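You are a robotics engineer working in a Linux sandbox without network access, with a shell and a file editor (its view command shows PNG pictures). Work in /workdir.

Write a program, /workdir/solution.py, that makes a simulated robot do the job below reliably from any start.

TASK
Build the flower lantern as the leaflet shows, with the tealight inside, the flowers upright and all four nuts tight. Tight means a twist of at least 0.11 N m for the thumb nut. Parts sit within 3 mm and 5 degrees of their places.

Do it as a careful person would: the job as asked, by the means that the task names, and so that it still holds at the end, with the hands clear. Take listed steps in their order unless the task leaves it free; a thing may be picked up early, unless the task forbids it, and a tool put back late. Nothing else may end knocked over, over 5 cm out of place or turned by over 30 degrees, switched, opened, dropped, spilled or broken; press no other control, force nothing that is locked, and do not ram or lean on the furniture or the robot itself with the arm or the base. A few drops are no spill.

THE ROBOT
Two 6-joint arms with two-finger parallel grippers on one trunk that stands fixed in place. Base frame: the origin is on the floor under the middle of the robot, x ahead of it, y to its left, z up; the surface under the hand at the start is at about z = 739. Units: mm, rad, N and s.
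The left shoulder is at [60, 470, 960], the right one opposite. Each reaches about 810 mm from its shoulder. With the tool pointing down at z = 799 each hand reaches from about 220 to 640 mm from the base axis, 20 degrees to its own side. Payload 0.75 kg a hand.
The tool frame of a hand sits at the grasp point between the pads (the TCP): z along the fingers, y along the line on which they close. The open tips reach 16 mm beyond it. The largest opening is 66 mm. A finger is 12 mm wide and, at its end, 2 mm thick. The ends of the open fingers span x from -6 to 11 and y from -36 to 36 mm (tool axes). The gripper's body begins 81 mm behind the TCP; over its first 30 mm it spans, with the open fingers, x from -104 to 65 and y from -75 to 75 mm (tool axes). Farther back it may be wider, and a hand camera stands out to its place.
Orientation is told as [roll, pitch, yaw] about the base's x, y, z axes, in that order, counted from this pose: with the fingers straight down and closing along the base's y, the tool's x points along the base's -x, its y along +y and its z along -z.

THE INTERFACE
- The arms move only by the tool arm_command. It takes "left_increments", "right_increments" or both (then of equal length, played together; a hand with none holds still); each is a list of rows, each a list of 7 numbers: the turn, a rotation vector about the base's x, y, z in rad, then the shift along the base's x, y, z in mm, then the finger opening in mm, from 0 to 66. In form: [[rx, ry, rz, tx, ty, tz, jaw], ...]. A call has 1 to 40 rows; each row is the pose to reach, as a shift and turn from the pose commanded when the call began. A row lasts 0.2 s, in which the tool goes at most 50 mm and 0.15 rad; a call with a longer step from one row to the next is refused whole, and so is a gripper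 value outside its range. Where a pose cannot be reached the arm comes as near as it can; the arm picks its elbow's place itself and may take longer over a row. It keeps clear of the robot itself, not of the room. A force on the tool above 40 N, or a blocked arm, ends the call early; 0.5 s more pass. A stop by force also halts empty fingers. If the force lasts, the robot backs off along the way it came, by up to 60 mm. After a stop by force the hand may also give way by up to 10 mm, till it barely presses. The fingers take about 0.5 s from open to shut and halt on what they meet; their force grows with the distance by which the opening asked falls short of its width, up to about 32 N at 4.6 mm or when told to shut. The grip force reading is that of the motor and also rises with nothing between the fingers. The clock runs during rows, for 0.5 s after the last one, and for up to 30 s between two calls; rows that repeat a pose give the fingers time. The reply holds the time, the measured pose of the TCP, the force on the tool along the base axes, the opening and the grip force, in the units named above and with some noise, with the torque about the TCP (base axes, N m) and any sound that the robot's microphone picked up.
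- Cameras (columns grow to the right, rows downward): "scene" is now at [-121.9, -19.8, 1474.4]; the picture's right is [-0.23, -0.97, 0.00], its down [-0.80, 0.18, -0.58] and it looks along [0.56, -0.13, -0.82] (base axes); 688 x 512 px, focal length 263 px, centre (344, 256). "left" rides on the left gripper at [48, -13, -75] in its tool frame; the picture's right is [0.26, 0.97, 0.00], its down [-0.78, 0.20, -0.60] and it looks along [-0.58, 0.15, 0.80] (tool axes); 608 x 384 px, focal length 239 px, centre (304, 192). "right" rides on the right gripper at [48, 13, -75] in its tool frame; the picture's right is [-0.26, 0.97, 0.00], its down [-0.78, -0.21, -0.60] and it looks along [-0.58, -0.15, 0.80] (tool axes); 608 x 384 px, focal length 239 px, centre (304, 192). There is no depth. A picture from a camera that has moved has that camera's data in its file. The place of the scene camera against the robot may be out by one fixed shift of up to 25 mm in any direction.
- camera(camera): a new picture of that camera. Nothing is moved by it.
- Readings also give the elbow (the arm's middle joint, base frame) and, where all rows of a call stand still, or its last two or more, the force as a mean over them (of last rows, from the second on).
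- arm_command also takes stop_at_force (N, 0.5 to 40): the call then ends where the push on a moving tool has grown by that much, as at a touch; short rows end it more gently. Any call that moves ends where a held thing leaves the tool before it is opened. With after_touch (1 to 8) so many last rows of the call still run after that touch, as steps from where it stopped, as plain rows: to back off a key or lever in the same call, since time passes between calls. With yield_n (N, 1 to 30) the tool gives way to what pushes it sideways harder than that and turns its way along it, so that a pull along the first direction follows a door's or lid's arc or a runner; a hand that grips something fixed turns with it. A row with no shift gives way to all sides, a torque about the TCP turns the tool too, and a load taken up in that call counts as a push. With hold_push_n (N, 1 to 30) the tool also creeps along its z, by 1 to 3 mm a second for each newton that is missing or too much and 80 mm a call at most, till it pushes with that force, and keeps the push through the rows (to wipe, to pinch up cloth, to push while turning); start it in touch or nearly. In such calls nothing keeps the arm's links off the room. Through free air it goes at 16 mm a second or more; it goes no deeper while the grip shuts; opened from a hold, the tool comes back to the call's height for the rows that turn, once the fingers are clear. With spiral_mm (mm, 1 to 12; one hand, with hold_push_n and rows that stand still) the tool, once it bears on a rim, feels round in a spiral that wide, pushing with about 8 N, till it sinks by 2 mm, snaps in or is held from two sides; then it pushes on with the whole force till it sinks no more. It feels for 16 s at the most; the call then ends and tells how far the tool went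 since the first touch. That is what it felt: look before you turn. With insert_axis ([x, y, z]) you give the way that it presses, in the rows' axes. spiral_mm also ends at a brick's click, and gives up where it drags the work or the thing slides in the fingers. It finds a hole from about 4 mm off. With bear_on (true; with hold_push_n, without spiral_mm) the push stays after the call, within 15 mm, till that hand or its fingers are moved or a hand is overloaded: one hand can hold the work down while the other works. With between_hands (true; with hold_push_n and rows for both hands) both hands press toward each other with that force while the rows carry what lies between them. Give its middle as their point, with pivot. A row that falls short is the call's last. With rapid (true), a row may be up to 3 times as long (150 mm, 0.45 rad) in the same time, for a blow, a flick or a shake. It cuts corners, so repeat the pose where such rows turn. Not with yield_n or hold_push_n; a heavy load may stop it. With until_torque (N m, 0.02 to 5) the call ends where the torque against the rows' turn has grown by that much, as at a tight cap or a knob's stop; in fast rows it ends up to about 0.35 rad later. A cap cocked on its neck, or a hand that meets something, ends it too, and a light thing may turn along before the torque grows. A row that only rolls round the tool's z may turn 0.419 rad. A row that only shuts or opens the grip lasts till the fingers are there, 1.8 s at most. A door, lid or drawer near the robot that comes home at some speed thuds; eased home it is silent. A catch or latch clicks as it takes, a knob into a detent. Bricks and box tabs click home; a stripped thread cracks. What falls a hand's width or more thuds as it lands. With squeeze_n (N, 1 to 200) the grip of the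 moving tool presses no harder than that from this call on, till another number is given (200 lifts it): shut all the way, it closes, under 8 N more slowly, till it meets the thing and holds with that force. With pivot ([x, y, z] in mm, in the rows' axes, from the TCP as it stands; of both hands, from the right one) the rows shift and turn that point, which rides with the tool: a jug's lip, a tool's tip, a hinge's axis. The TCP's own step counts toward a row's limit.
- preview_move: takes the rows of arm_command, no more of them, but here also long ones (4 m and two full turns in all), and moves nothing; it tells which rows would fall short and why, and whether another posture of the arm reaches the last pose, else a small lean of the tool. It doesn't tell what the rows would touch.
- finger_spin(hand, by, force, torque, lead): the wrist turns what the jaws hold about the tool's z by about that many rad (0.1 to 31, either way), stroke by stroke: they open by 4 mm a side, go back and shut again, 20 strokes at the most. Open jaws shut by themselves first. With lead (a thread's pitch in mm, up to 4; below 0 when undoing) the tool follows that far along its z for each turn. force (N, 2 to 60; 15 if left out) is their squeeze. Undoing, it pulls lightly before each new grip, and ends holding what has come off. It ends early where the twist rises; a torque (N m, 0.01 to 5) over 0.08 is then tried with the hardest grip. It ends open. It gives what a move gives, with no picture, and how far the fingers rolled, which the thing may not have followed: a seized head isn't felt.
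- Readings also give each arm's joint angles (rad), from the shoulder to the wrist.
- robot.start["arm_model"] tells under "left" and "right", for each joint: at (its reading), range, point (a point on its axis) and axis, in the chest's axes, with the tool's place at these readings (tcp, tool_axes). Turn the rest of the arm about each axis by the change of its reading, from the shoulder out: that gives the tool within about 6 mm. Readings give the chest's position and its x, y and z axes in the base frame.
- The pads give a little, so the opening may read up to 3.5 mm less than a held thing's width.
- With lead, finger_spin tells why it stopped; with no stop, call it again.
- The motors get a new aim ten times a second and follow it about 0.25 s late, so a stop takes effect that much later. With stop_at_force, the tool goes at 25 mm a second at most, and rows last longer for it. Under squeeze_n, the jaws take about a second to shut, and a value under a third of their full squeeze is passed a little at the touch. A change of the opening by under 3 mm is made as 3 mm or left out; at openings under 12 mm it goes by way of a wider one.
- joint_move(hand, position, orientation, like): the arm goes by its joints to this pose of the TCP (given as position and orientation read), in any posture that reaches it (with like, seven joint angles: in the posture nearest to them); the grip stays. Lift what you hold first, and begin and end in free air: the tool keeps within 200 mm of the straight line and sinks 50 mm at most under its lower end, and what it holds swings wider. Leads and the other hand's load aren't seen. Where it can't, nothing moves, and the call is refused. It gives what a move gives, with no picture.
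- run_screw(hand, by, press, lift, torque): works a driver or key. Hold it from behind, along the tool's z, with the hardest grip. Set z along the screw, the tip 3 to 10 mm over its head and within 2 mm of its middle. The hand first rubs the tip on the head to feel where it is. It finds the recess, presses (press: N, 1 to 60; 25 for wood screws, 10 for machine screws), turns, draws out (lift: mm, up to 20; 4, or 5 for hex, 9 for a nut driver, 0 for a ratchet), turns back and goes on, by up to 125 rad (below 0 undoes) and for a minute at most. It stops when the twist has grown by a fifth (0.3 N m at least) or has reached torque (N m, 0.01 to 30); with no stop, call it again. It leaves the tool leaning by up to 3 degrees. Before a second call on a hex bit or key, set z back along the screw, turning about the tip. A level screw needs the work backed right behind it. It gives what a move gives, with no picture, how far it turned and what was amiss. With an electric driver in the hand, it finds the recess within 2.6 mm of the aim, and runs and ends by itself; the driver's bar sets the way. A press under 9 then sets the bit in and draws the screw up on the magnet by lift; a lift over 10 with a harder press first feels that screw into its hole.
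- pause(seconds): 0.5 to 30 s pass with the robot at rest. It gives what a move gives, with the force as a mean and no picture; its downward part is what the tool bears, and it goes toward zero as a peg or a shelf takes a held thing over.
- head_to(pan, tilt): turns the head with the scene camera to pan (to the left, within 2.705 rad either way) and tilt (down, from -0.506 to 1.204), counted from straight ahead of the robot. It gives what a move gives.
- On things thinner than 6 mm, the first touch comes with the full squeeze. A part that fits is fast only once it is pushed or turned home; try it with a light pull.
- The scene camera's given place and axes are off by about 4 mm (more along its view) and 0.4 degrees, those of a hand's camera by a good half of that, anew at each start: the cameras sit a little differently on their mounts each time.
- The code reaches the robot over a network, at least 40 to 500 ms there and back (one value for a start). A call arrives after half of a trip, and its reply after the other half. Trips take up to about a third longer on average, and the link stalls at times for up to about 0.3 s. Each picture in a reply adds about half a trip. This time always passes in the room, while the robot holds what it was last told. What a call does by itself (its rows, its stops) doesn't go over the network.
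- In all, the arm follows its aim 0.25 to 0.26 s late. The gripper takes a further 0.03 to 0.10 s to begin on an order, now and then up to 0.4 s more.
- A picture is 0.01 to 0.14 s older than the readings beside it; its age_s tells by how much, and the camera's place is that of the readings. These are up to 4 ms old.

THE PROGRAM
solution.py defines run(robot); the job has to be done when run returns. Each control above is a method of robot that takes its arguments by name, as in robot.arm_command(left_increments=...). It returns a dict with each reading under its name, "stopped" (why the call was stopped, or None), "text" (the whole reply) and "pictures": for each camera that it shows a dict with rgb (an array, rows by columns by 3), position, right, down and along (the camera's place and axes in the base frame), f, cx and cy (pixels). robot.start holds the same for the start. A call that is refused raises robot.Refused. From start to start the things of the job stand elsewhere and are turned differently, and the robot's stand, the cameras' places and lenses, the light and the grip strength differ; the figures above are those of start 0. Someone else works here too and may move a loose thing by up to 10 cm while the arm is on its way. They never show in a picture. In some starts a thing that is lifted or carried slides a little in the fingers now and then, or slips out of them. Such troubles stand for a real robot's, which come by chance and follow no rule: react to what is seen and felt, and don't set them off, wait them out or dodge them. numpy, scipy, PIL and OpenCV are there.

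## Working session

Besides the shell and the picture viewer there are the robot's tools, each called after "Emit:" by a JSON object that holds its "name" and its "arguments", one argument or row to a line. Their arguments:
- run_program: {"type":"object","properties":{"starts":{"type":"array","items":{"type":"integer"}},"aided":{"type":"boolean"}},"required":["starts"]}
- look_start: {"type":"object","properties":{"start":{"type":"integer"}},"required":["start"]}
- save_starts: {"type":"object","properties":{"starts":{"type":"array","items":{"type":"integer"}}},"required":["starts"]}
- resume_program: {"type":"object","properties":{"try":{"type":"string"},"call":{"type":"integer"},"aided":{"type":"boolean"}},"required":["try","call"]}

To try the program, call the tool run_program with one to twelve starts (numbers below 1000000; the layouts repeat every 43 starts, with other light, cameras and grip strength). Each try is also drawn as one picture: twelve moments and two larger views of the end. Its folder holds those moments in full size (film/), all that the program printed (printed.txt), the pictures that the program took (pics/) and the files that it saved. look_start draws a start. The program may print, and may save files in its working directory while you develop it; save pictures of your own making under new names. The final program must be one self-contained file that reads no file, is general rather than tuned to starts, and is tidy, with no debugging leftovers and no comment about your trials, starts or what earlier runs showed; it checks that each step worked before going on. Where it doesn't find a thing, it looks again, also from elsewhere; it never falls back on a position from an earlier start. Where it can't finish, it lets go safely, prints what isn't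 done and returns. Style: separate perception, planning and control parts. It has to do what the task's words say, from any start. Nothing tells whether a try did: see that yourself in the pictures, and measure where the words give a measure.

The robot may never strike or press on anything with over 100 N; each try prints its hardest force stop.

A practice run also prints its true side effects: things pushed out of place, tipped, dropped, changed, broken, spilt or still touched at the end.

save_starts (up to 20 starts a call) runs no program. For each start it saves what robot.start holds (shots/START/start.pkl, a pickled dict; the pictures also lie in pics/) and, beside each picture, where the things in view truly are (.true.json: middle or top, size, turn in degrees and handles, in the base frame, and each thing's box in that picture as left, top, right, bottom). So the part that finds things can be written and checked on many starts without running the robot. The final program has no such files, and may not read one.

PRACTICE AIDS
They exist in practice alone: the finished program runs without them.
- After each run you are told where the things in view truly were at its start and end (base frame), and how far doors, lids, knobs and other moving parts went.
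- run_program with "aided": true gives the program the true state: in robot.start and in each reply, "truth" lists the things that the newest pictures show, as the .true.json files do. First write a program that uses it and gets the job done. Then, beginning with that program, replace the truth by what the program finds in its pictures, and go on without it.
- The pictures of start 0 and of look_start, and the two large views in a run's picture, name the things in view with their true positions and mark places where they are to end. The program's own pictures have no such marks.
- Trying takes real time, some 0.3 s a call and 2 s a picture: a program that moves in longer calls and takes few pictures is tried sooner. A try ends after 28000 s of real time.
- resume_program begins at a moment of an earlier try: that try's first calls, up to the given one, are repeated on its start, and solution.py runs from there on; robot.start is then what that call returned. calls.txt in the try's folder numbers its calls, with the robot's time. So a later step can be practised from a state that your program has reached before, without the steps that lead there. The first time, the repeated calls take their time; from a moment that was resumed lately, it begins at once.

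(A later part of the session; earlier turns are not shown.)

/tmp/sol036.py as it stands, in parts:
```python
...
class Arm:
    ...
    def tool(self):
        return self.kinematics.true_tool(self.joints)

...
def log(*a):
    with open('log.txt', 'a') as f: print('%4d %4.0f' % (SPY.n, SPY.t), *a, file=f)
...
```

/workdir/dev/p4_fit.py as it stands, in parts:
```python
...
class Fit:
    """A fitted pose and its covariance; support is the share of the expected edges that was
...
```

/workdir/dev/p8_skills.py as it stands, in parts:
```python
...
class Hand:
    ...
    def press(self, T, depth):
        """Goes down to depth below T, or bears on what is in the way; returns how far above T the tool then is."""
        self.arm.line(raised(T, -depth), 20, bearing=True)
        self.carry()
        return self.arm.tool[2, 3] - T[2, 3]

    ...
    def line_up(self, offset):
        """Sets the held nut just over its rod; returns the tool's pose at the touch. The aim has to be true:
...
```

```bash
cd /workdir && python3 dev/lint.py
```

```text
unused local match total
unused local step_costs row
unused local screw_on left
unused attr spread 612
```

```bash
cd /workdir && grep -n "left = self.press" -B8 -A8 dev/p8_skills.py; grep -n "total" dev/p*.py | head -20; grep -n "spread" dev/p*.py; grep -n "def calibrate" -A40 dev/p*.py | head -80
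```

```text
203-        """Stands the held part on the best of the places."""
204-        part, place = self.part, self.placing(places)
205-        if place is None:
206-            raise Trouble(f"the {part.shape.name} can't be put down as it is held")
207-        tipped = tilt_of(place) > 0.1
208-        self.travel(raised(place @ inverse(self.held), LIFT + 5))
209-        self.feel_held()
210-        self.arm.line(raised(place @ inverse(self.held), 8), 60)
211:        left = self.press(place @ inverse(self.held), 4)
212-        log("   put", "%.1f" % left, self.arm.force)
213-        if left > 4:
214-            raise Trouble(f"something is in the way of the {part.shape.name}")
215-        self.let_go()
216-        part.pose = at_rest(part, places[0][2, 3])
217-        self.look()
218-        self.locate(part, 5.0 if tipped else 2.0)
219-
--
247-                break
248-            sink = np.clip(sink + rise - 0.4, 1, 3 if may_tip else 8)  # the pull makes the soft arm ride up
249-            T, handle = trailing(bench.base.pose, grip, step), apply(arm.tool, in_tool)
250-            bench.move_base(shifted(T, (handle - apply(T, grip.point)) * [1, 1, 0]))
251-            log("   drag", mm(arm.miss(goal, (0, 0, 0))), arm.force, arm.opening, "rise %.1f sink %.1f" % (arm.tool[2, 3] - start[2, 3], sink))
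252-            if grip.width == ROD_WIDTH:
253-                self.look()
254-                self.locate_lantern(3.0, handle, 0.4)
255:        left = self.press(pose([*arm.tool[:2, 3], start[2, 3]], arm.tool[:3, :3]), 4)
256-        log("   dragged %.1f" % left)
257-        if left > 3.8 and grip.width == POST_WIDTH and not bench.built(PANE):
258-            self.keep_post(grip)
259-            raise Trouble("the post by which the lantern was dragged has left its pocket")
260-        self.let_go()
261-        self.look()
262-        self.locate_lantern(5.0, handle, 0.4)
263-
--
338-        self.feel_held(True)
339-        turn = np.linalg.norm(difference(self.held, before)[3:])
340-        log("   straight %.3f %.1f" % (turn, self.arm.tool[2, 3] - self.aim(entry)[2, 3]))
341-        return turn < 0.045 and self.arm.tool[2, 3] < self.aim(entry)[2, 3] - 2.5
342-
343-    def feed(self, entry, offsets):
344-        """Sets the held part into what guides it from a height over its seat on, searching if it lands on the rim."""
345-        for k, offset in enumerate(offsets):
346:            left = self.press(self.hover(entry, offset, k > 0), 7)
347-            log("   in %.1f" % left, self.arm.force)
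348-            if left < -3.7 and (self.arm.force[2] < 9 or entry < 10) and (self.part.shape is not PANE or self.went_straight(entry)):
349-                return
350-            if self.part.shape is ROOF and left > 1:  # the rods are higher than they seemed
351-                self.bench.move_base(raised(self.bench.base.pose, min(left - 1, 4)))
352-            self.arm.line(self.aim(entry + 11), 30, bearing=True)
353-        raise Trouble(f"the {self.part.shape.name} doesn't go in")
354-
--
358-        if ENTRY[shape] > 30:
359-            if any(self.press(self.aim(ENTRY[shape] - depth), 0) > 5 for depth in (17, 29)):
360-                raise Trouble(f"the {shape.name} jams")
361-            arm.line(self.aim(18), 45, bearing=True)
362-            log("   down", mm(arm.miss(self.aim(18), self.held[:3, 3])), arm.force)
363-        if shape is POST:
364-            self.feed(BASE_TOP - POCKET_FLOOR, 0.6 * SEARCH[:12])
365-        for depth in (4, 6, 8):
366:            left = self.press(self.aim(0), depth)
367-            log("   seat %.1f" % left, arm.force)
368-            if left < (2.0 if depth < 8 else 3.6):
369-                return
370-            arm.line(raised(arm.tool, 6), 30, bearing=True)
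371-        raise Trouble(f"the {shape.name} doesn't go home")
372-
373-    def build(self, seat):
374-        """Builds in the held part."""
--
434-        raise Trouble("the nut can't be lined up with its rod")
435-
436-    def screw_on(self, seat):
437-        """Starts the held nut on its rod, and screws it down."""
438-        arm, nut = self.arm, self.part
439-        for offset in 0.7 * SEARCH[:6]:
440-            self.square_nut()
441-            self.sight_rod(seat)
442:            left = self.press(self.line_up(offset), 6)
443-            log("   on rod %.1f" % left, arm.force)
444-            turned = STROKE - arm.joints[5]
445-            arm.roll(turned)
446-            arm.relax()
447-            self.feel_held()
448-            height = nut.pose[2, 3] - self.bench.seat_pose(NUT, seat)[2, 3]
449-            log("   height %.1f" % height)
450-            if height < ENTRY[NUT] - 1 and self.grip in BUILDING_GRIPS[NUT]:
dev/p5z_find.py:49:                for k, (total, mask) in enumerate(((inner, outside < 0.4), (outer, (outside > 5) & (outside < 11) & (height > foot)))):
dev/p5z_find.py:51:                        total += cv2.filter2D(shares, -1, mask.astype(np.float32), borderType=cv2.BORDER_CONSTANT)
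dev/p4_fit.py:10:def spread_of(shift, turn):
dev/p4_fit.py:15:def carried(spread, lever):
dev/p4_fit.py:19:    return transfer @ spread @ transfer.T
dev/p4_fit.py:26:    def __init__(self, T, spread, support=0.0, seen=0.0):
dev/p4_fit.py:27:        self.pose, self.spread, self.support, self.seen = T, spread, support, seen
dev/p4_fit.py:93:def fit_shape(shape, guess, spread, views, others=(), held=False, riders=()):
dev/p4_fit.py:101:    prior[:6, :6], prior[6, 6] = spread + 1e-10 * np.eye(6), 0.2 ** 2
dev/p4_fit.py:108:                doubt = np.sqrt(np.percentile((slopes @ spread * slopes).sum(1), 90))
dev/p4_fit.py:114:            return Fit(guess, spread)
dev/p4_fit.py:147:    spread = own @ spread_of([shift, shift / 2, 0.7], [0.025, 0.003, 0.015]) @ own.T
dev/p4_fit.py:149:    return max((fit_shape(PANE, T, spread, views, others) for T in guesses), key=lambda fit: fit.support)
dev/p4_fit.py:156:        fit = fit_shape(NUT, shifted(guess, shift), spread_of([1.5, 1.5, 1], [0.002, 0.002, 1e-4]), views, others)
dev/p4_fit.py:167:    spread = spread_of([1.5, 0.3, 1.5], [0.004, 0.1, 0.004])
dev/p4_fit.py:168:    return max((fit_shape(NUT, T, carried(spread, T[:3, 3] - middle), [view], held=True) for T in guesses), key=lambda fit: fit.support)
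dev/p4_fit.py:177:    def search(best, spread, margin, *offsets):
dev/p4_fit.py:180:            fit = fit_shape(shape, guess, carried(spread, guess[:3, 3] - pads), [view], held=True)
dev/p4_fit.py:187:    spread = spread_of([0.5, 0.3, 0.5], [0.004, 0.03 if pivoted else 0.003 if shape is NUT else 0.015, 0.02 if shape is ROOF else 0.004])
dev/p4_fit.py:188:    spread[:3, :3] += 2.5 ** 2 * np.outer(down, down)
dev/p4_fit.py:189:    near = search(None, spread, 0.08, (0, -0.1, 0.1, -0.2, 0.2) if pivoted else (0,), (0,), (0, 6, 12))
dev/p4_fit.py:195:    far = search(None, spread + spread_of([2.5, 0, 1.5], [0, 0.035, 0]), 0.02, (0, -0.1, 0.1), (0, -7, 7), (0, 9, -7))
dev/p5z_find.py:82:    fit = fit_shape(BOARD, guess, spread_of([6, 6, 3], [0.01, 0.01, 0.02]), views)
dev/p5z_find.py:135:        spread = spread_of([2.5, 2.5, 0.7 if shape.turns else 2], [lean, lean, 0.2 if shape is POST else 0.08])
dev/p5z_find.py:136:        fit = fit_shape(shape, T, carried(spread, T[:3, 3] - apply(T, shape.middle)), near, bench.others())
dev/p5z_find.py:173:def fit_lantern(guesses, spread, views, bench, *ignored):
dev/p5z_find.py:178:        fit = fit_shape(BASE, levelled(T), spread, near, others, riders=riders)
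dev/p5z_find.py:195:    best = fit_lantern([last, *guesses[::4 if symmetric else 1]], spread_of([4, 4, 0.7], [0.003, 0.003, 0.08]), views, bench)
dev/p5z_find.py:207:        fit = fit_shape(shape, guess, spread_of([0.7, 0.7, 2], [lean, lean, 0.1 if shape is POST else 0.01]), near, others)
dev/p8_skills.py:78:        spread = spread_of([shift, shift, 0.5 if flat else 0.9], [lean, lean, shift / max(part.shape.radius, 40)])
dev/p8_skills.py:82:            fit = fit_shape(part.shape, levelled(part.pose) if flat else part.pose, spread, [self.view], self.bench.others(part))
dev/p8_skills.py:95:        fit = fit_lantern(guesses, spread_of([shift, shift, max(0.5, shift / 4)], [0.003, 0.003, shift / 80]), [self.view], bench)
dev/p8_skills.py:162:        spread = into @ spread_of([1.5, 1.5, 0.5], [0.005, 0.005, 0.02]) @ into.T
dev/p8_skills.py:163:        fit = fit_shape(part.shape, self.held, spread, [self.look()], self.bench.others(part), held=True)
dev/p8_skills.py:413:        fit = fit_shape(ROD_TIP, tip, spread_of(1.3, 1e-4), views)
dev/p8_skills.py:414:        log("   tip", mm(difference(fit.pose, tip))[:3], "%.2f %d" % (fit.support, fit.seen), *[(fit_shape(ROD_TIP, tip, spread_of([1.3, 1.3, 0.01], 1e-4), [v]).pose - tip)[:2, 3] for v in views])
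dev/p3_calib.py:128:def calibrate(views, masks):
dev/p3_calib.py-129-    """Finds both arms' errors by bundle adjustment. Returns the points of the room that it used."""
dev/p3_calib.py-130-    arms = {view.side: view.kinematics for view in views}
dev/p3_calib.py-131-    size = len(Kinematics.ERROR_SPREAD)
dev/p3_calib.py-132-    first = {side: size * k for k, side in enumerate(arms)}
dev/p3_calib.py-133-    points, seen = [], []
dev/p3_calib.py-134-    for track in feature_tracks(views, masks):
dev/p3_calib.py-135-        eyes = np.array([views[i].eye for i, _ in track])
dev/p3_calib.py-136-        rays = np.array([views[i].rays(pixel) for i, pixel in track])
dev/p3_calib.py-137-        point = triangulate(eyes, rays)
dev/p3_calib.py-138-        if ((rays @ rays.T).min() < np.cos(0.12) and np.linalg.norm(point - eyes, axis=1).min() > 100
dev/p3_calib.py-139-                and (unit(point - eyes) * rays).sum(1).min() > np.cos(0.15)):
dev/p3_calib.py-140-            seen += [(i, len(points), *((pixel - views[i].centre) / views[i].f)) for i, pixel in track]
dev/p3_calib.py-141-            points.append(point)
dev/p3_calib.py-142-    if len(points) < 60:
dev/p3_calib.py-143-        raise Trouble("too few features to calibrate the arms")
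dev/p3_calib.py-144-    points, seen = np.array(points), np.array(seen)
dev/p3_calib.py-145-    of_view, of_point, measured = seen[:, 0].astype(int), seen[:, 1].astype(int), seen[:, 2:]
dev/p3_calib.py-146-    firmness = np.tile(Kinematics.ERROR_SPREAD, len(arms)) ** -2.0
dev/p3_calib.py-147-    for step in range(30):
dev/p3_calib.py-148-        slopes = np.zeros((len(views), 6, len(firmness)))
dev/p3_calib.py-149-        for view, slope in zip(views, slopes):
dev/p3_calib.py-150-            view.locate()
dev/p3_calib.py-151-            for k, nudge in enumerate(1e-5 * np.eye(size)):
dev/p3_calib.py-152-                nudged = view.kinematics.true_camera(view.joints, view.kinematics.errors + nudge)
dev/p3_calib.py-153-                slope[:, first[view.side] + k] = difference(nudged, view.camera) / 1e-5
dev/p3_calib.py-154-        cameras = np.array([view.camera for view in views])[of_view]
dev/p3_calib.py-155-        lever = points[of_point] - cameras[:, :3, 3]
dev/p3_calib.py-156-        local = np.einsum("nji,nj->ni", cameras[:, :3, :3], lever)
dev/p3_calib.py-157-        depth = np.maximum(local[:, 2:], 20.0)
dev/p3_calib.py-158-        miss = (local[:, :2] / depth - measured) * views[0].f
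dev/p3_calib.py-159-        by_local = np.concatenate([np.tile(np.eye(2), (len(miss), 1, 1)), -(local[:, :2] / depth)[..., None]], 2)
dev/p3_calib.py-160-        by_point = by_local * (views[0].f / depth)[..., None] @ cameras[:, :3, :3].transpose(0, 2, 1)
dev/p3_calib.py-161-        by_error = np.concatenate([-by_point, np.cross(by_point, lever[:, None])], 2) @ slopes[of_view]
dev/p3_calib.py-162-        distance = np.linalg.norm(miss, axis=1)
dev/p3_calib.py-163-        weight = 1 / (1 + (distance / max(0.6, 12 * 0.8 ** step)) ** 2) / 0.4 ** 2
dev/p3_calib.py-164-        own = np.tile(np.eye(3) / 200.0 ** 2, (len(points), 1, 1))
dev/p3_calib.py-165-        mixed, pull = np.zeros((len(points), len(firmness), 3)), np.zeros((len(points), 3))
dev/p3_calib.py-166-        np.add.at(own, of_point, np.einsum("n,nki,nkj->nij", weight, by_point, by_point))
dev/p3_calib.py-167-        np.add.at(mixed, of_point, np.einsum("n,nki,nkj->nij", weight, by_error, by_point))
dev/p3_calib.py-168-        np.add.at(pull, of_point, -np.einsum("n,nki,nk->ni", weight, by_point, miss))
--
dev/p9_task.py:29:    def calibrate(self, views):
dev/p9_task.py-30-        """Finds the cameras' colour casts, the arms' errors and the board, by which the frame is levelled."""
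dev/p9_task.py-31-        for side, hand in self.hands.items():
dev/p9_task.py-32-            own = [view for view in views if view.side == side]
dev/p9_task.py-33-            hand.arm.balance = white_balance(own)
dev/p9_task.py-34-            for view in own:
dev/p9_task.py-35-                view.balance = hand.arm.balance
dev/p9_task.py-36-        calibrate(views, [view.free for view in views])
dev/p9_task.py-37-        board = find_board(views)
dev/p9_task.py-38-        self.bench.board = levelled(board)
dev/p9_task.py-39-        for hand in self.hands.values():
dev/p9_task.py-40-            hand.arm.kinematics.stand = self.bench.board @ inverse(board)
dev/p9_task.py-41-        for view in views:
dev/p9_task.py-42-            view.locate()
dev/p9_task.py-43-        self.calibrated = True
dev/p9_task.py-44-
dev/p9_task.py-45-    def look_round(self):
dev/p9_task.py-46-        """Surveys the bench with both hands, and again from elsewhere while a part is missing."""
dev/p9_task.py-47-        for hand in self.hands.values():
dev/p9_task.py-48-            hand.withdraw()
dev/p9_task.py-49-        views = []
dev/p9_task.py-50-        for _ in range(2):
dev/p9_task.py-51-            views += [view for side in SIDES for view in self.hand(side).survey(self.surveys)]
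dev/p9_task.py-52-            self.surveys += 1
dev/p9_task.py-53-            if not self.calibrated:
dev/p9_task.py-54-                self.early_views += views
dev/p9_task.py-55-                self.calibrate(self.early_views)
dev/p9_task.py-56-                self.early_views = []
dev/p9_task.py-57-            take_stock(views, self.bench, [hand.part for hand in self.hands.values() if hand.part], not self.started)
dev/p9_task.py-58-            if not any(self.bench.missing(shape) for shape in SEATS):
dev/p9_task.py-59-                break
dev/p9_task.py-60-
dev/p9_task.py-61-    def shift(self, sites, parts, users=None):
dev/p9_task.py-62-        """Shifts one of the parts, or else a neighbour that keeps the hands from it; tells whether it could."""
dev/p9_task.py-63-        plans = [sites.shifting(part, users) for part in parts]
dev/p9_task.py-64-        if all(plan[0] == np.inf for plan in plans):
dev/p9_task.py-65-            plans += [sites.shifting(other, keep_clear=[part]) for part in parts for other in self.planner.hindering(part)]
dev/p9_task.py-66-        cost, part, side, grip, place = min(plans, key=lambda plan: plan[0])
```

```bash
cd /workdir && sed -n 168,190p dev/p3_calib.py; sed -n 20,35p dev/p4_fit.py; sed -n 108,142p dev/p4_fit.py; sed -n 38,58p dev/p5z_find.py; grep -n "\.spread" dev/*.py | head; awk 'length>140 {print FILENAME": "FNR": "length}' solution.py
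```

```text
        np.add.at(pull, of_point, -np.einsum("n,nki,nk->ni", weight, by_point, miss))
        flat, flat_weight = by_error.reshape(-1, len(firmness)), np.repeat(weight, 2)
        errors = np.concatenate([arm.errors for arm in arms.values()])
        own = np.linalg.inv(own)
        carried = mixed @ own
        change = np.linalg.solve(
            flat.T * flat_weight @ flat + np.diag(firmness) - np.einsum("pik,pjk->ij", carried, mixed, optimize=True),
            -flat.T @ (flat_weight * miss.ravel()) - firmness * errors - np.einsum("pik,pk->i", carried, pull))
        points += np.einsum("pij,pj->pi", own, pull - change @ mixed)
        for side, arm in arms.items():
            arm.errors = arm.errors + change[first[side]:first[side] + size]
    for view in views:
        view.locate()
    if np.median(distance) > 1.0:
        raise Trouble("the arms could not be calibrated")
    return points[np.bincount(of_point, distance < 1.0) >= 3]


class Fit:
    """A fitted pose and its covariance; support is the share of the expected edges that was
    found, and seen is their length in pixels."""

    def __init__(self, T, spread, support=0.0, seen=0.0):
        self.pose, self.spread, self.support, self.seen = T, spread, support, seen


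def sample(image, pixels, interpolation=cv2.INTER_LINEAR):
    pixels = pixels.astype(np.float32)
    return cv2.remap(image, pixels[..., 0], pixels[..., 1], interpolation, borderMode=cv2.BORDER_REPLICATE)


def expected_edges(shape, T, view, others, held):
                doubt = np.sqrt(np.percentile((slopes @ spread * slopes).sum(1), 90))
                reach = np.clip(round(2.5 * doubt), 3, 28) if wide else 3
                lengths = np.minimum(lengths, 3.0)
                rows.append((np.c_[slopes, is_outline], lengths, lengths / max(6.0, lengths.sum() / 80), np.full(len(pixels), reach),
                             *edges_across(view, pixels, normals, colours, is_outline, reach, 5 if wide else 3)))
        if not rows:
            return Fit(guess, spread)
        slopes, lengths, weights, reach, peaks, strengths = (np.concatenate(column) for column in zip(*rows))
        back = np.r_[difference(guess, T), 0]
        steps, blurs = np.zeros((1, 7)), (0.9, 0.7, 0.6, 0.6)

        def matches(blur):
            misses = peaks.astype(np.float32) - (steps @ slopes.T).astype(np.float32)[..., None]
            return strengths.astype(np.float32) * np.exp(-0.5 * np.minimum((misses / np.float32(blur)) ** 2, 50))

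        def best(blur, count):
            gain = np.log1p(matches(blur).max(2) / 0.2) @ weights
            return steps[np.argsort(0.5 * ((steps - back) @ firmness * (steps - back)).sum(1) - gain)[:count]]

        if wide:
            blur = max(1.0, np.median(reach) / 6)
            draws = np.random.default_rng(0).normal(size=(int(np.clip(4e5 / len(peaks), 60, 40 * np.median(reach))), 7))
            steps = np.vstack([steps, 1.2 * draws @ np.linalg.cholesky(prior).T])
            steps, blurs = best(blur, 10), np.geomspace(blur, 0.7, 8)
        for blur in blurs:
            shares = matches(blur)
            shares = shares / (shares.sum(2, keepdims=True) + 0.15) * (weights / (0.6 * blur) ** 2)[:, None]
            normal = (slopes.T * shares.sum(2)[:, None]) @ slopes + firmness
            steps = np.linalg.solve(normal, ((shares * peaks).sum(2) @ slopes + firmness @ back)[..., None])[..., 0]
        steps = best(0.7, 1)
        T = moved(T, steps[0, :6])
    found = np.minimum(matches(0.8)[0].max(1) / 0.4, 1)
    counts = lengths * (0.4 + 0.6 * slopes[:, 6])
    return Fit(T, np.linalg.inv(normal[0])[:6, :6], found @ counts / counts.sum(), lengths.sum())

        """For each place of the grid's plan, how well the shape fits there with these axes and
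        with its origin at the height foot."""
        middle = axes @ shape.middle
        half = int(shape.bound / self.step) + 3
        plan = np.mgrid[-half:half + 1, -half:half + 1, 0:1][..., 0].transpose(1, 2, 0) * self.step
        inner, outer = np.zeros((2, *self.points.shape[1:3]))
        counts = np.full(2, 1e-6)
        for shares, height in zip(self.shares[COLOURS.index(shape.colour)], self.points[:, 0, 0, 2]):
            if abs(height - foot - middle[2]) < shape.bound + 10:
                local = (plan + middle * [1, 1, 0] + UP * (height - foot)) @ axes
                outside = np.min([outside_by(planes, local) for planes in shape.solids], 0)
                for k, (total, mask) in enumerate(((inner, outside < 0.4), (outer, (outside > 5) & (outside < 11) & (height > foot)))):
                    if mask.any():
                        total += cv2.filter2D(shares, -1, mask.astype(np.float32), borderType=cv2.BORDER_CONSTANT)
                        counts[k] += mask.sum()
        return inner / counts[0] - 0.8 * outer / counts[1]

    def forget(self, part):
        """Takes out the votes that a known part accounts for."""
        near = np.linalg.norm(self.points - part.middle, axis=-1) < part.shape.bound + 14
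        local = apply(inverse(part.pose), self.points[near])
dev/p4_fit.py:27:        self.pose, self.spread, self.support, self.seen = T, spread, support, seen
solution.py: 1310: 145
solution.py: 1430: 144
solution.py: 1445: 147
solution.py: 1506: 144
solution.py: 1521: 147
solution.py: 1522: 142
solution.py: 1532: 155
solution.py: 1898: 144
solution.py: 1987: 142
solution.py: 2395: 141
```

```bash
cd /workdir && sed -n 372,560p dev/p8_skills.py
```

```text
    def build(self, seat):
        """Builds in the held part."""
        part, bench = self.part, self.bench
        self.bring(seat)
        if part.shape is NUT:
            return self.screw_on(seat)
        self.travel(self.aim(ENTRY[part.shape] + 16))
        self.feed(ENTRY[part.shape], SEARCH)
        self.lower()
        self.let_go()
        part.seat, part.pose = seat, bench.seat_pose(part.shape, seat)
        try:
            self.look()
            self.locate_lantern(2.0)
            seen = look_at_seat(part.shape, seat, [self.view], bench, bench.others(part), 0.4, 9.0)
            if seen is None or seen.seat is None:
                raise Trouble(f"the {part.shape.name} doesn't sit in its place")
        except Trouble:
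            part.seat = None
            raise

    # ---- the nuts

    def square_nut(self):
        """Takes the held nut to lie exactly along the tool, unless it was seen to have tipped."""
        if self.grip not in BUILDING_GRIPS[NUT]:
            raise Trouble("the nut has tipped between the fingers")
        self.held = pose(self.held[:3, 3], self.grip.held[:3, :3])

    def sight_rod(self, seat):
        """Corrects the lantern's place by a rod's tip, seen from two sides past the held nut: the roof has play."""
        bench = self.bench
        self.travel(self.planner.drawn_in(self.side, self.aim(ENTRY[NUT] + 35)) @ pose(axes=rot_z(np.pi)))
        views = [self.look()]
        self.arm.roll(-np.pi)
        views.append(self.look())
        for view in views:
            view.free = view.uncovered(self.load(), margin=2)
        self.locate_lantern(1.5)
        tip = bench.base.pose @ pose(ROD_PLACES[seat] + UP * (ROD_TOP - ROD_TIP.height))
        fit = fit_shape(ROD_TIP, tip, spread_of(1.3, 1e-4), views)
        log("   tip", mm(difference(fit.pose, tip))[:3], "%.2f %d" % (fit.support, fit.seen), *[(fit_shape(ROD_TIP, tip, spread_of([1.3, 1.3, 0.01], 1e-4), [v]).pose - tip)[:2, 3] for v in views])
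        debug(self.view, ROD_TIP, fit.pose, (), False, (), fit.support)
        if fit.support < 0.35:
            raise Trouble("the rod's tip isn't seen")
        bench.move_base(shifted(bench.base.pose, (fit.pose - tip)[:3, 3] * [1, 1, 0]))

    def line_up(self, offset):
        """Sets the held nut just over its rod; returns the tool's pose at the touch. The aim has to be true:
        the jolt with which the thread takes a nut that is held aside can throw a post out of its pocket."""
        arm = self.arm
        for _ in range(5):
            arm.line(self.aim(ENTRY[NUT] + 10), 50)
            self.feel_held()
            self.square_nut()
            over = shifted(self.aim(ENTRY[NUT] + 3.5), offset)
            arm.line(raised(over, 0.5), 20)
            arm.settle(over, self.held[:3, 3], across=0.6, along=2.0, tries=4)
            log("   above", mm(arm.miss(over, self.held[:3, 3])), arm.force, self.held[:3, 3])
            if np.hypot(*arm.miss(over, self.held[:3, 3])[:2]) < 0.8:
                return raised(over, -3.5)
        raise Trouble("the nut can't be lined up with its rod")

    def screw_on(self, seat):
        """Starts the held nut on its rod, and screws it down."""
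        arm, nut = self.arm, self.part
        for offset in 0.7 * SEARCH[:6]:
            self.square_nut()
            self.sight_rod(seat)
            left = self.press(self.line_up(offset), 6)
            log("   on rod %.1f" % left, arm.force)
            turned = STROKE - arm.joints[5]
            arm.roll(turned)
            arm.relax()
            self.feel_held()
            height = nut.pose[2, 3] - self.bench.seat_pose(NUT, seat)[2, 3]
            log("   height %.1f" % height)
            if height < ENTRY[NUT] - 1 and self.grip in BUILDING_GRIPS[NUT]:
                self.part, nut.seat, nut.pose = None, seat, raised(self.bench.seat_pose(NUT, seat), height)
                return self.screw_down(nut, turned)
            arm.roll(-STROKE - arm.joints[5], sink=-1.0)
            arm.line(raised(arm.tool, 14), 30, bearing=True)
        raise Trouble("the nut doesn't go on its rod")

    def over_nut(self, nut, axes):
        """The tool's pose to turn a nut, with the fingertips clear of the roof."""
        plate = self.bench.seat_pose(NUT, nut.seat)[2, 3]
        return pose([*nut.pose[:2, 3], max(plate + 4.5, nut.pose[2, 3] + 2) + FINGERTIP], axes)

    def return_to(self, nut):
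        """Brings the open fingers round a nut that is on its rod."""
        grip = BUILDING_GRIPS[NUT][0]
        tool = self.planner.building(self.side, NUT, nut.seat, grip.held, grip.width, self.planner.obstacles(nut))[1]
        axes = rot_z(self.arm.postures([tool])[0][5] - STROKE) @ tool[:3, :3]
        self.arm.jaw = NUT_OPENING
        self.travel(raised(self.over_nut(nut, axes), 25))
        self.look()
        self.locate_lantern(3.0)
        self.arm.line(raised(self.over_nut(nut, axes), 14), 30)
        self.arm.settle(raised(self.over_nut(nut, axes), 10), across=1.0)
        self.arm.line(raised(self.over_nut(nut, axes), 2), 30)

    def regrip(self, nut, least_gap):
        """Opens, rolls back, sees that the nut is on its rod, that far over the roof, and shuts on it again."""
        arm, bench = self.arm, self.bench
        arm.set_jaw(NUT_OPENING)
        low = bench.seat_pose(NUT, nut.seat)[2, 3] + 3 + FINGERTIP - arm.tool[2, 3]
        if low > 0:
            arm.line(raised(arm.tool, low + 2), 20)
            log("   lifted %.1f" % low, arm.tool[2, 3])
        views = [self.look()]
        arm.roll(-STROKE - arm.joints[5])
        fit = fit_nut_on_rod(nut.pose, [*views, self.look()], bench.others(nut))
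        gap = fit.pose[2, 3] - bench.seat_pose(NUT, nut.seat)[2, 3]
        log("   nut gap %.2f" % gap, mm(difference(fit.pose, nut.pose))[:3], "%.2f" % fit.support, apply(inverse(arm.tool), fit.pose[:3, 3]))
        debug(self.view, NUT, fit.pose, (), False, (), fit.support)
        if fit.support < 0.4 or gap < least_gap:
            raise Trouble("the nut isn't seen on its rod")
        bench.move_base(shifted(bench.base.pose, (fit.pose - nut.pose)[:3, 3] * [1, 1, 0]))
        nut.pose = levelled(fit.pose)
        tool = self.over_nut(nut, rot_z(yaw_of(arm.tool @ pose(axes=POINTING_DOWN))) @ POINTING_DOWN)
        miss = arm.miss(tool, (0, 0, 12))
        if np.hypot(*miss[:2]) > 1.5 or abs(miss[2]) > 1.5 or np.hypot(*miss[3:5]) > 0.025:
            arm.settle(tool, (0, 0, 12), across=1.0, along=1.2, angle=0.016)
            log("   settled", mm(miss), mm(arm.miss(tool, (0, 0, 12))))
        self.shut_on(NUT, 2 * NUT_RADIUS)

    def stroke(self, free):
        """Turns the gripped nut, briskly by as much as it is known to run free and then step by step,
        till it resists or the wrist's stroke ends; tells whether it resists."""
        arm = self.arm
        if free > 0.3 and arm.roll(min(free, STROKE - arm.joints[5]), until_torque=0.12):
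            return True
        while arm.joints[5] < STROKE - 0.1:
            arm.roll(0.15)
            log("   step q6 %.2f" % arm.joints[5], "%.2f" % arm.twist, arm.force)
            if arm.twist > 0.095:
                return True
        return False

    def tighten(self):
        """Twists the gripped nut, pressing on it so that the lantern doesn't turn along; tells whether it is tight."""
        arm, twists = self.arm, [0.0]
        for k in range(14):
            arm.roll(0.025, sink=0.7 * (k < 8))
            twists.append(arm.twist)
            log("   more q6 %.2f" % arm.joints[5], "%.2f" % arm.twist, arm.force)
            if min(twists[-2:]) > TIGHT or (k > 2 and max(twists[-3:]) < 0.07) or arm.joints[5] > STROKE + 0.25:
                break
        return min(twists[-2:]) > TIGHT or np.median(twists[-5:]) > 0.8 * TIGHT

    def screw_down(self, nut, turned=None):
        """Screws down a nut round which the fingers are, and which has been turned by that much, if that is known."""
        arm, resisted = self.arm, False
        for _ in range(14):
            just_started = turned is not None and turned < 3 * STROKE
            self.regrip(nut, 1.5 if just_started else -np.inf)  # lower, it would lie beside the rod
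            begin = arm.joints[5]
            resisted = self.stroke(0.0 if resisted or turned is None else FREE_RUN - turned)
            nut.tight = resisted and self.tighten()
            if turned is not None:
                turned += arm.joints[5] - begin
            log("   turned", turned, arm.twist, arm.force, nut.tight)
            if nut.tight:
                break
            arm.relax()
            nut.pose = raised(nut.pose, -0.6)
        self.let_go()
        self.look()
        self.locate_lantern(4.0, nut.pose[:3, 3], 0.75)
        if not nut.tight:
            raise Trouble("the nut doesn't get tight")
```

```bash
cd /workdir && python3 - <<'E'
from dev.sub import sub
sub('p8_skills.py','''            left = self.press(self.line_up(offset), 6)
            log("   on rod %.1f" % left, arm.force)
''','''            self.press(self.line_up(offset), 6)
            log("   on rod", arm.tool[2, 3], arm.force)
''')
sub('p3_calib.py','"""Finds both arms\' errors by bundle adjustment. Returns the points of the room that it used."""','"""Finds both arms\' errors by bundle adjustment."""')
sub('p3_calib.py','''    return points[np.bincount(of_point, distance < 1.0) >= 3]
''','')
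sub('p4_fit.py','''    """A fitted pose and its covariance; support is the share of the expected edges that was
    found, and seen is their length in pixels."""

    def __init__(self, T, spread, support=0.0, seen=0.0):
        self.pose, self.spread, self.support, self.seen = T, spread, support, seen
''','''    """A fitted pose; support is the share of the expected edges that was found, and seen is their length in pixels."""

    def __init__(self, T, support=0.0, seen=0.0):
        self.pose, self.support, self.seen = T, support, seen
''')
sub('p4_fit.py','return Fit(guess, spread)','return Fit(guess)')
sub('p4_fit.py','return Fit(T, np.linalg.inv(normal[0])[:6, :6], found','return Fit(T, found')
E
grep -n "Fit(" dev/p*.py; awk 'length>140 && !/^ *(log|debug)\(/ {print FILENAME": "FNR": "$0}' dev/p[0-9]*.py
```

```text
dev/p4_fit.py:113:            return Fit(guess)
dev/p4_fit.py:140:    return Fit(T, found @ counts / counts.sum(), lengths.sum())
dev/p4_fit.py:153:    best = Fit(guess, None)
dev/p5z_find.py:132:    near, best = nearest_views(views, apply(poses[0], shape.middle), 6), Fit(poses[0], None)
dev/p5z_find.py:175:    best, others, riders = Fit(None, None), bench.others(*bench.lantern(), *ignored), bench.riders()
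dev/p5z_find.py:203:    best, lean = Fit(None, None), 0.04 if shape is TEALIGHT else 0.01
dev/p6_plan.py: 156:             cost = costs[k] + max(self.posture_cost(side, T, opening) for T in (tools[k], backed(tools[k], back), shifted(tools[k], shifts[-1])))
dev/p6_plan.py: 276:                 handles.append([Grip(place + UP * height, (2, 0, depth), width, t, 2 * np.pi * k / turns) for t in leans for k in range(turns)])
dev/p6_plan.py: 291:                 obstacles = np.vstack([own, *(np.vstack([passed, apply(T @ inverse(base), own[::5])]) - shift for T, shift in zip(poses, shifts))])
dev/p6_plan.py: 352:         self.clearing = {part: self.SHIFT_COST * (50 if not any(planner.takes(part)) else 2 if part.shape.turns else 1) for part in self.gap_to}
dev/p6_plan.py: 367:         costs = np.where(distance + self.margin[:, None] < WRIST_REACH, (np.maximum(distance - 565, 0) / 18) ** 2, np.inf) + 0.1 * lean_cost(tools)
dev/p6_plan.py: 368:         clear = [np.isfinite(costs[:, k]).any() and self.planner.clearance(T, grip.width + RELEASE, lantern) > 3 for k, T in enumerate(tools)]
dev/p6_plan.py: 378:                 costs = np.minimum(costs, np.where(self.gaps(points[points[:, 2] < self.bench.level + ROD_TOP + 4]) > self.margin - 7, 0.1 * cost, np.inf))
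dev/p8_skills.py: 100:         if fit.support > 0.4 and fit.seen > 60 and not (hidden and (fit.seen < 400 or np.linalg.norm((fit.pose - bench.base.pose)[:2, 3]) < 5)):
dev/p8_skills.py: 195:             tool = self.planner.putting(self.side, self.part.shape, places, held, self.grip.width, self.planner.obstacles(self.part), lift)[1]
dev/p9_task.py: 80:             places = [rack.pose for rack in bench.racks if all(np.linalg.norm(pane.middle - rack.middle) > 50 for pane in bench.loose(PANE))]
```

```bash
cd /workdir && grep -n "Fit(" dev/p[0-9]*.py; sed -n 150,160p dev/p6_plan.py; echo ...; sed -n 272,296p dev/p6_plan.py; echo ...; sed -n 348,382p dev/p6_plan.py; echo ...; sed -n 92,106p dev/p8_skills.py; echo ...; sed -n 190,200p dev/p8_skills.py; echo ...; sed -n 76,84p dev/p9_task.py
```

```text
dev/p4_fit.py:113:            return Fit(guess)
dev/p4_fit.py:140:    return Fit(T, found @ counts / counts.sum(), lengths.sum())
dev/p4_fit.py:153:    best = Fit(guess, None)
dev/p5z_find.py:132:    near, best = nearest_views(views, apply(poses[0], shape.middle), 6), Fit(poses[0], None)
dev/p5z_find.py:175:    best, others, riders = Fit(None, None), bench.others(*bench.lantern(), *ignored), bench.riders()
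dev/p5z_find.py:203:    best, lean = Fit(None, None), 0.04 if shape is TEALIGHT else 0.01
    def best_tool(self, side, tools, shifts, opening, obstacles, back=0.0):
        """The cost of the cheapest of the tool poses, and that pose."""
        costs, best = self.rough_costs(side, tools, shifts, back), (np.inf, None)
        for k in np.argsort(costs):
            if costs[k] >= best[0]:
                break
            cost = costs[k] + max(self.posture_cost(side, T, opening) for T in (tools[k], backed(tools[k], back), shifted(tools[k], shifts[-1])))
            if cost < best[0]:
                room = min(self.clearance(backed(tools[k], d), opening, obstacles) for d in {0, back / 2, back})
                cost += (6 / room) ** 2 if room > 1.5 else np.inf
                if cost < best[0]:
...
        handles = []
        for seat, place in enumerate(ROD_PLACES):
            kinds = [(65, 4, ROD_WIDTH, 16) if seat in bench.open_seats(POST) else (85, 4, POST_WIDTH, 4)]
            for height, depth, width, turns in kinds + [(ROD_TOP - 5, 12, ROD_WIDTH, 16)] * bool(bench.built(PANE)):
                handles.append([Grip(place + UP * height, (2, 0, depth), width, t, 2 * np.pi * k / turns) for t in leans for k in range(turns)])
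        return handles

    def dragging(self, route):
        """The (side, grip, route) to drag the lantern along the route, or along as much of it as can be."""
        base, lantern = self.bench.base.pose, self.bench.lantern()
        own, passed = self.obstacles(*self.bench.others(*lantern)), self.obstacles(*lantern)[::5]
        own, passed = (points[points[:, 2] > self.bench.level + 35] for points in (own, passed))
        while len(route) > 1:
            options = []
            for grips in self.handles():
                poses = list(itertools.accumulate(np.diff(route, axis=0), lambda T, step: trailing(T, grips[0], step), initial=base))
                shifts = np.array([apply(T, grips[0].point) for T in poses]) - apply(base, grips[0].point)
                swing = np.ptp(np.unwrap([yaw_of(T) for T in poses]))
                leading = unit(base[:2, :3] @ grips[0].point) @ unit(route[-1, :2])
                obstacles = np.vstack([own, *(np.vstack([passed, apply(T @ inverse(base), own[::5])]) - shift for T, shift in zip(poses, shifts))])
                tools = base @ np.array([grip.tool for grip in grips])
                steady = (abs(tools[:, :3, 1] @ unit(np.diff(route, axis=0)).T) > 0.8).all(1) | (grips[0].point[2] < TIPPING_HEIGHT)
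                for side in SIDES if swing < 1.9 and steady.any() else ():
                    cost, tool = self.best_tool(side, tools[steady], shifts + LIFT * UP, grips[0].opening, obstacles, STAND_OFF)
                    if tool is not None:
...
        self.shifts, self.cramped = self.shifts[allowed], -0.2 * room[allowed].clip(max=0)
        self.cramped += 100 * (not stay) * (np.linalg.norm(self.shifts, axis=1) < 50)
        self.margin = 7.0 * self.shifts.any(1)  # a move doesn't end exactly where it should
        self.gap_to = {part: self.gaps(part.skin[::5], part.shape is POST) for part in self.bench.loose() if part.shape not in (BASE, PANE)}
        self.clearing = {part: self.SHIFT_COST * (50 if not any(planner.takes(part)) else 2 if part.shape.turns else 1) for part in self.gap_to}
        self.costs = {shape: self.step_costs(shape) for shape in steps_from(self.bench.due())}
        self.routes = self.plan()
        self.next_route = self.routes[self.bench.due()]

    def gaps(self, points, swinging=False):
        """How far the nearest of the points lies outside the base's outline, at each shift."""
        tree, shifts = KDTree(apply(inverse(self.base), points)[:, :2]), (self.shifts @ self.base[:3, :3])[:, :2]
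        gaps = tree.query(shifts, p=np.inf)[0] - BASE_SIDE / 2
        return np.minimum(gaps, tree.query(shifts)[0] - BASE.radius + 10) if swinging else gaps

    def filling_costs(self, side, shape, seat, grip, lantern):
        """The cost of filling a seat, at each shift."""
        tools = self.bench.seat_pose(shape, seat) @ symmetries(shape, True) @ grip.tool
        distance = self.planner.stretch(side, wrists(tools) + UP * (ENTRY[shape] + 12) + self.shifts[:, None])
        costs = np.where(distance + self.margin[:, None] < WRIST_REACH, (np.maximum(distance - 565, 0) / 18) ** 2, np.inf) + 0.1 * lean_cost(tools)
        clear = [np.isfinite(costs[:, k]).any() and self.planner.clearance(T, grip.width + RELEASE, lantern) > 3 for k, T in enumerate(tools)]
        return costs[:, clear].min(1, initial=np.inf)

    def fetching_costs(self, side, part, grip):
        """The cost of taking a part from beside the lantern, at each shift."""
        tools = part.pose @ symmetries(part.shape, tilt_of(part.pose) < 1) @ grip.tool
        costs = np.full(len(self.shifts), np.inf)
        for T, cost in zip(tools, self.planner.rough_costs(side, tools, [LIFT * UP], STAND_OFF)):
            if cost < np.inf:
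                points = apply(T, hand_model(round(grip.opening))[1])
                costs = np.minimum(costs, np.where(self.gaps(points[points[:, 2] < self.bench.level + ROD_TOP + 4]) > self.margin - 7, 0.1 * cost, np.inf))
        return costs

    def relay_costs(self, side, part):
        """The cost of shifting a part to where a hand can take it to build it in, at each shift."""
...
        The little that shows past the held roof only serves as a check."""
        bench = self.bench
        guesses = swung(bench.base.pose, bench.base.pose[:3, 3] if pivot is None else pivot, swing)
        fit = fit_lantern(guesses, spread_of([shift, shift, max(0.5, shift / 4)], [0.003, 0.003, shift / 80]), [self.view], bench)
        debug(self.view, BASE, fit.pose, bench.others(*bench.lantern()), False, bench.riders(), fit.support)
        if fit.seen > 200 and fit.support <= 0.4:
            raise Trouble("the lantern is not where it was")
        hidden = self.part is not None and self.part.shape is ROOF
        if fit.support > 0.4 and fit.seen > 60 and not (hidden and (fit.seen < 400 or np.linalg.norm((fit.pose - bench.base.pose)[:2, 3]) < 5)):
            bench.move_base(fit.pose)

    def squared(self, held):
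        """A pose in the tool's frame without what the pads don't allow."""
        axes, shape = held[:3, :3], self.part.shape
        point = apply(held, self.grip.point) * [1, 0, 1]
...
        return [self.held, self.grip.held][:2 if np.linalg.norm(off[:3]) < 5 and np.linalg.norm(off[3:]) < 0.1 else 1]

    def placing(self, places, lift=LIFT):
        """The pose in which the held part is best let go on one of the places, or None."""
        for held in self.ways_held():
            tool = self.planner.putting(self.side, self.part.shape, places, held, self.grip.width, self.planner.obstacles(self.part), lift)[1]
            if tool is not None:
                return tool @ held

    def seating(self, seat):
        return self.placing([self.bench.seat_pose(self.part.shape, seat)], ENTRY[self.part.shape] + 12)
...
    def set_down(self, hand):
        """Stands what a hand holds on a free place, a pane in a rack."""
        part, bench = hand.part, self.bench
        if part.shape is PANE:
            places = [rack.pose for rack in bench.racks if all(np.linalg.norm(pane.middle - rack.middle) > 50 for pane in bench.loose(PANE))]
        else:
            holds = [(0, hand.side, held, hand.grip.width) for held in hand.ways_held()]
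            places = [self.planner.setting_down(part, holds, [(hand.side, grip) for grip in BUILDING_GRIPS[part.shape][::2]])[2]]
        if places and places[0] is not None:
```

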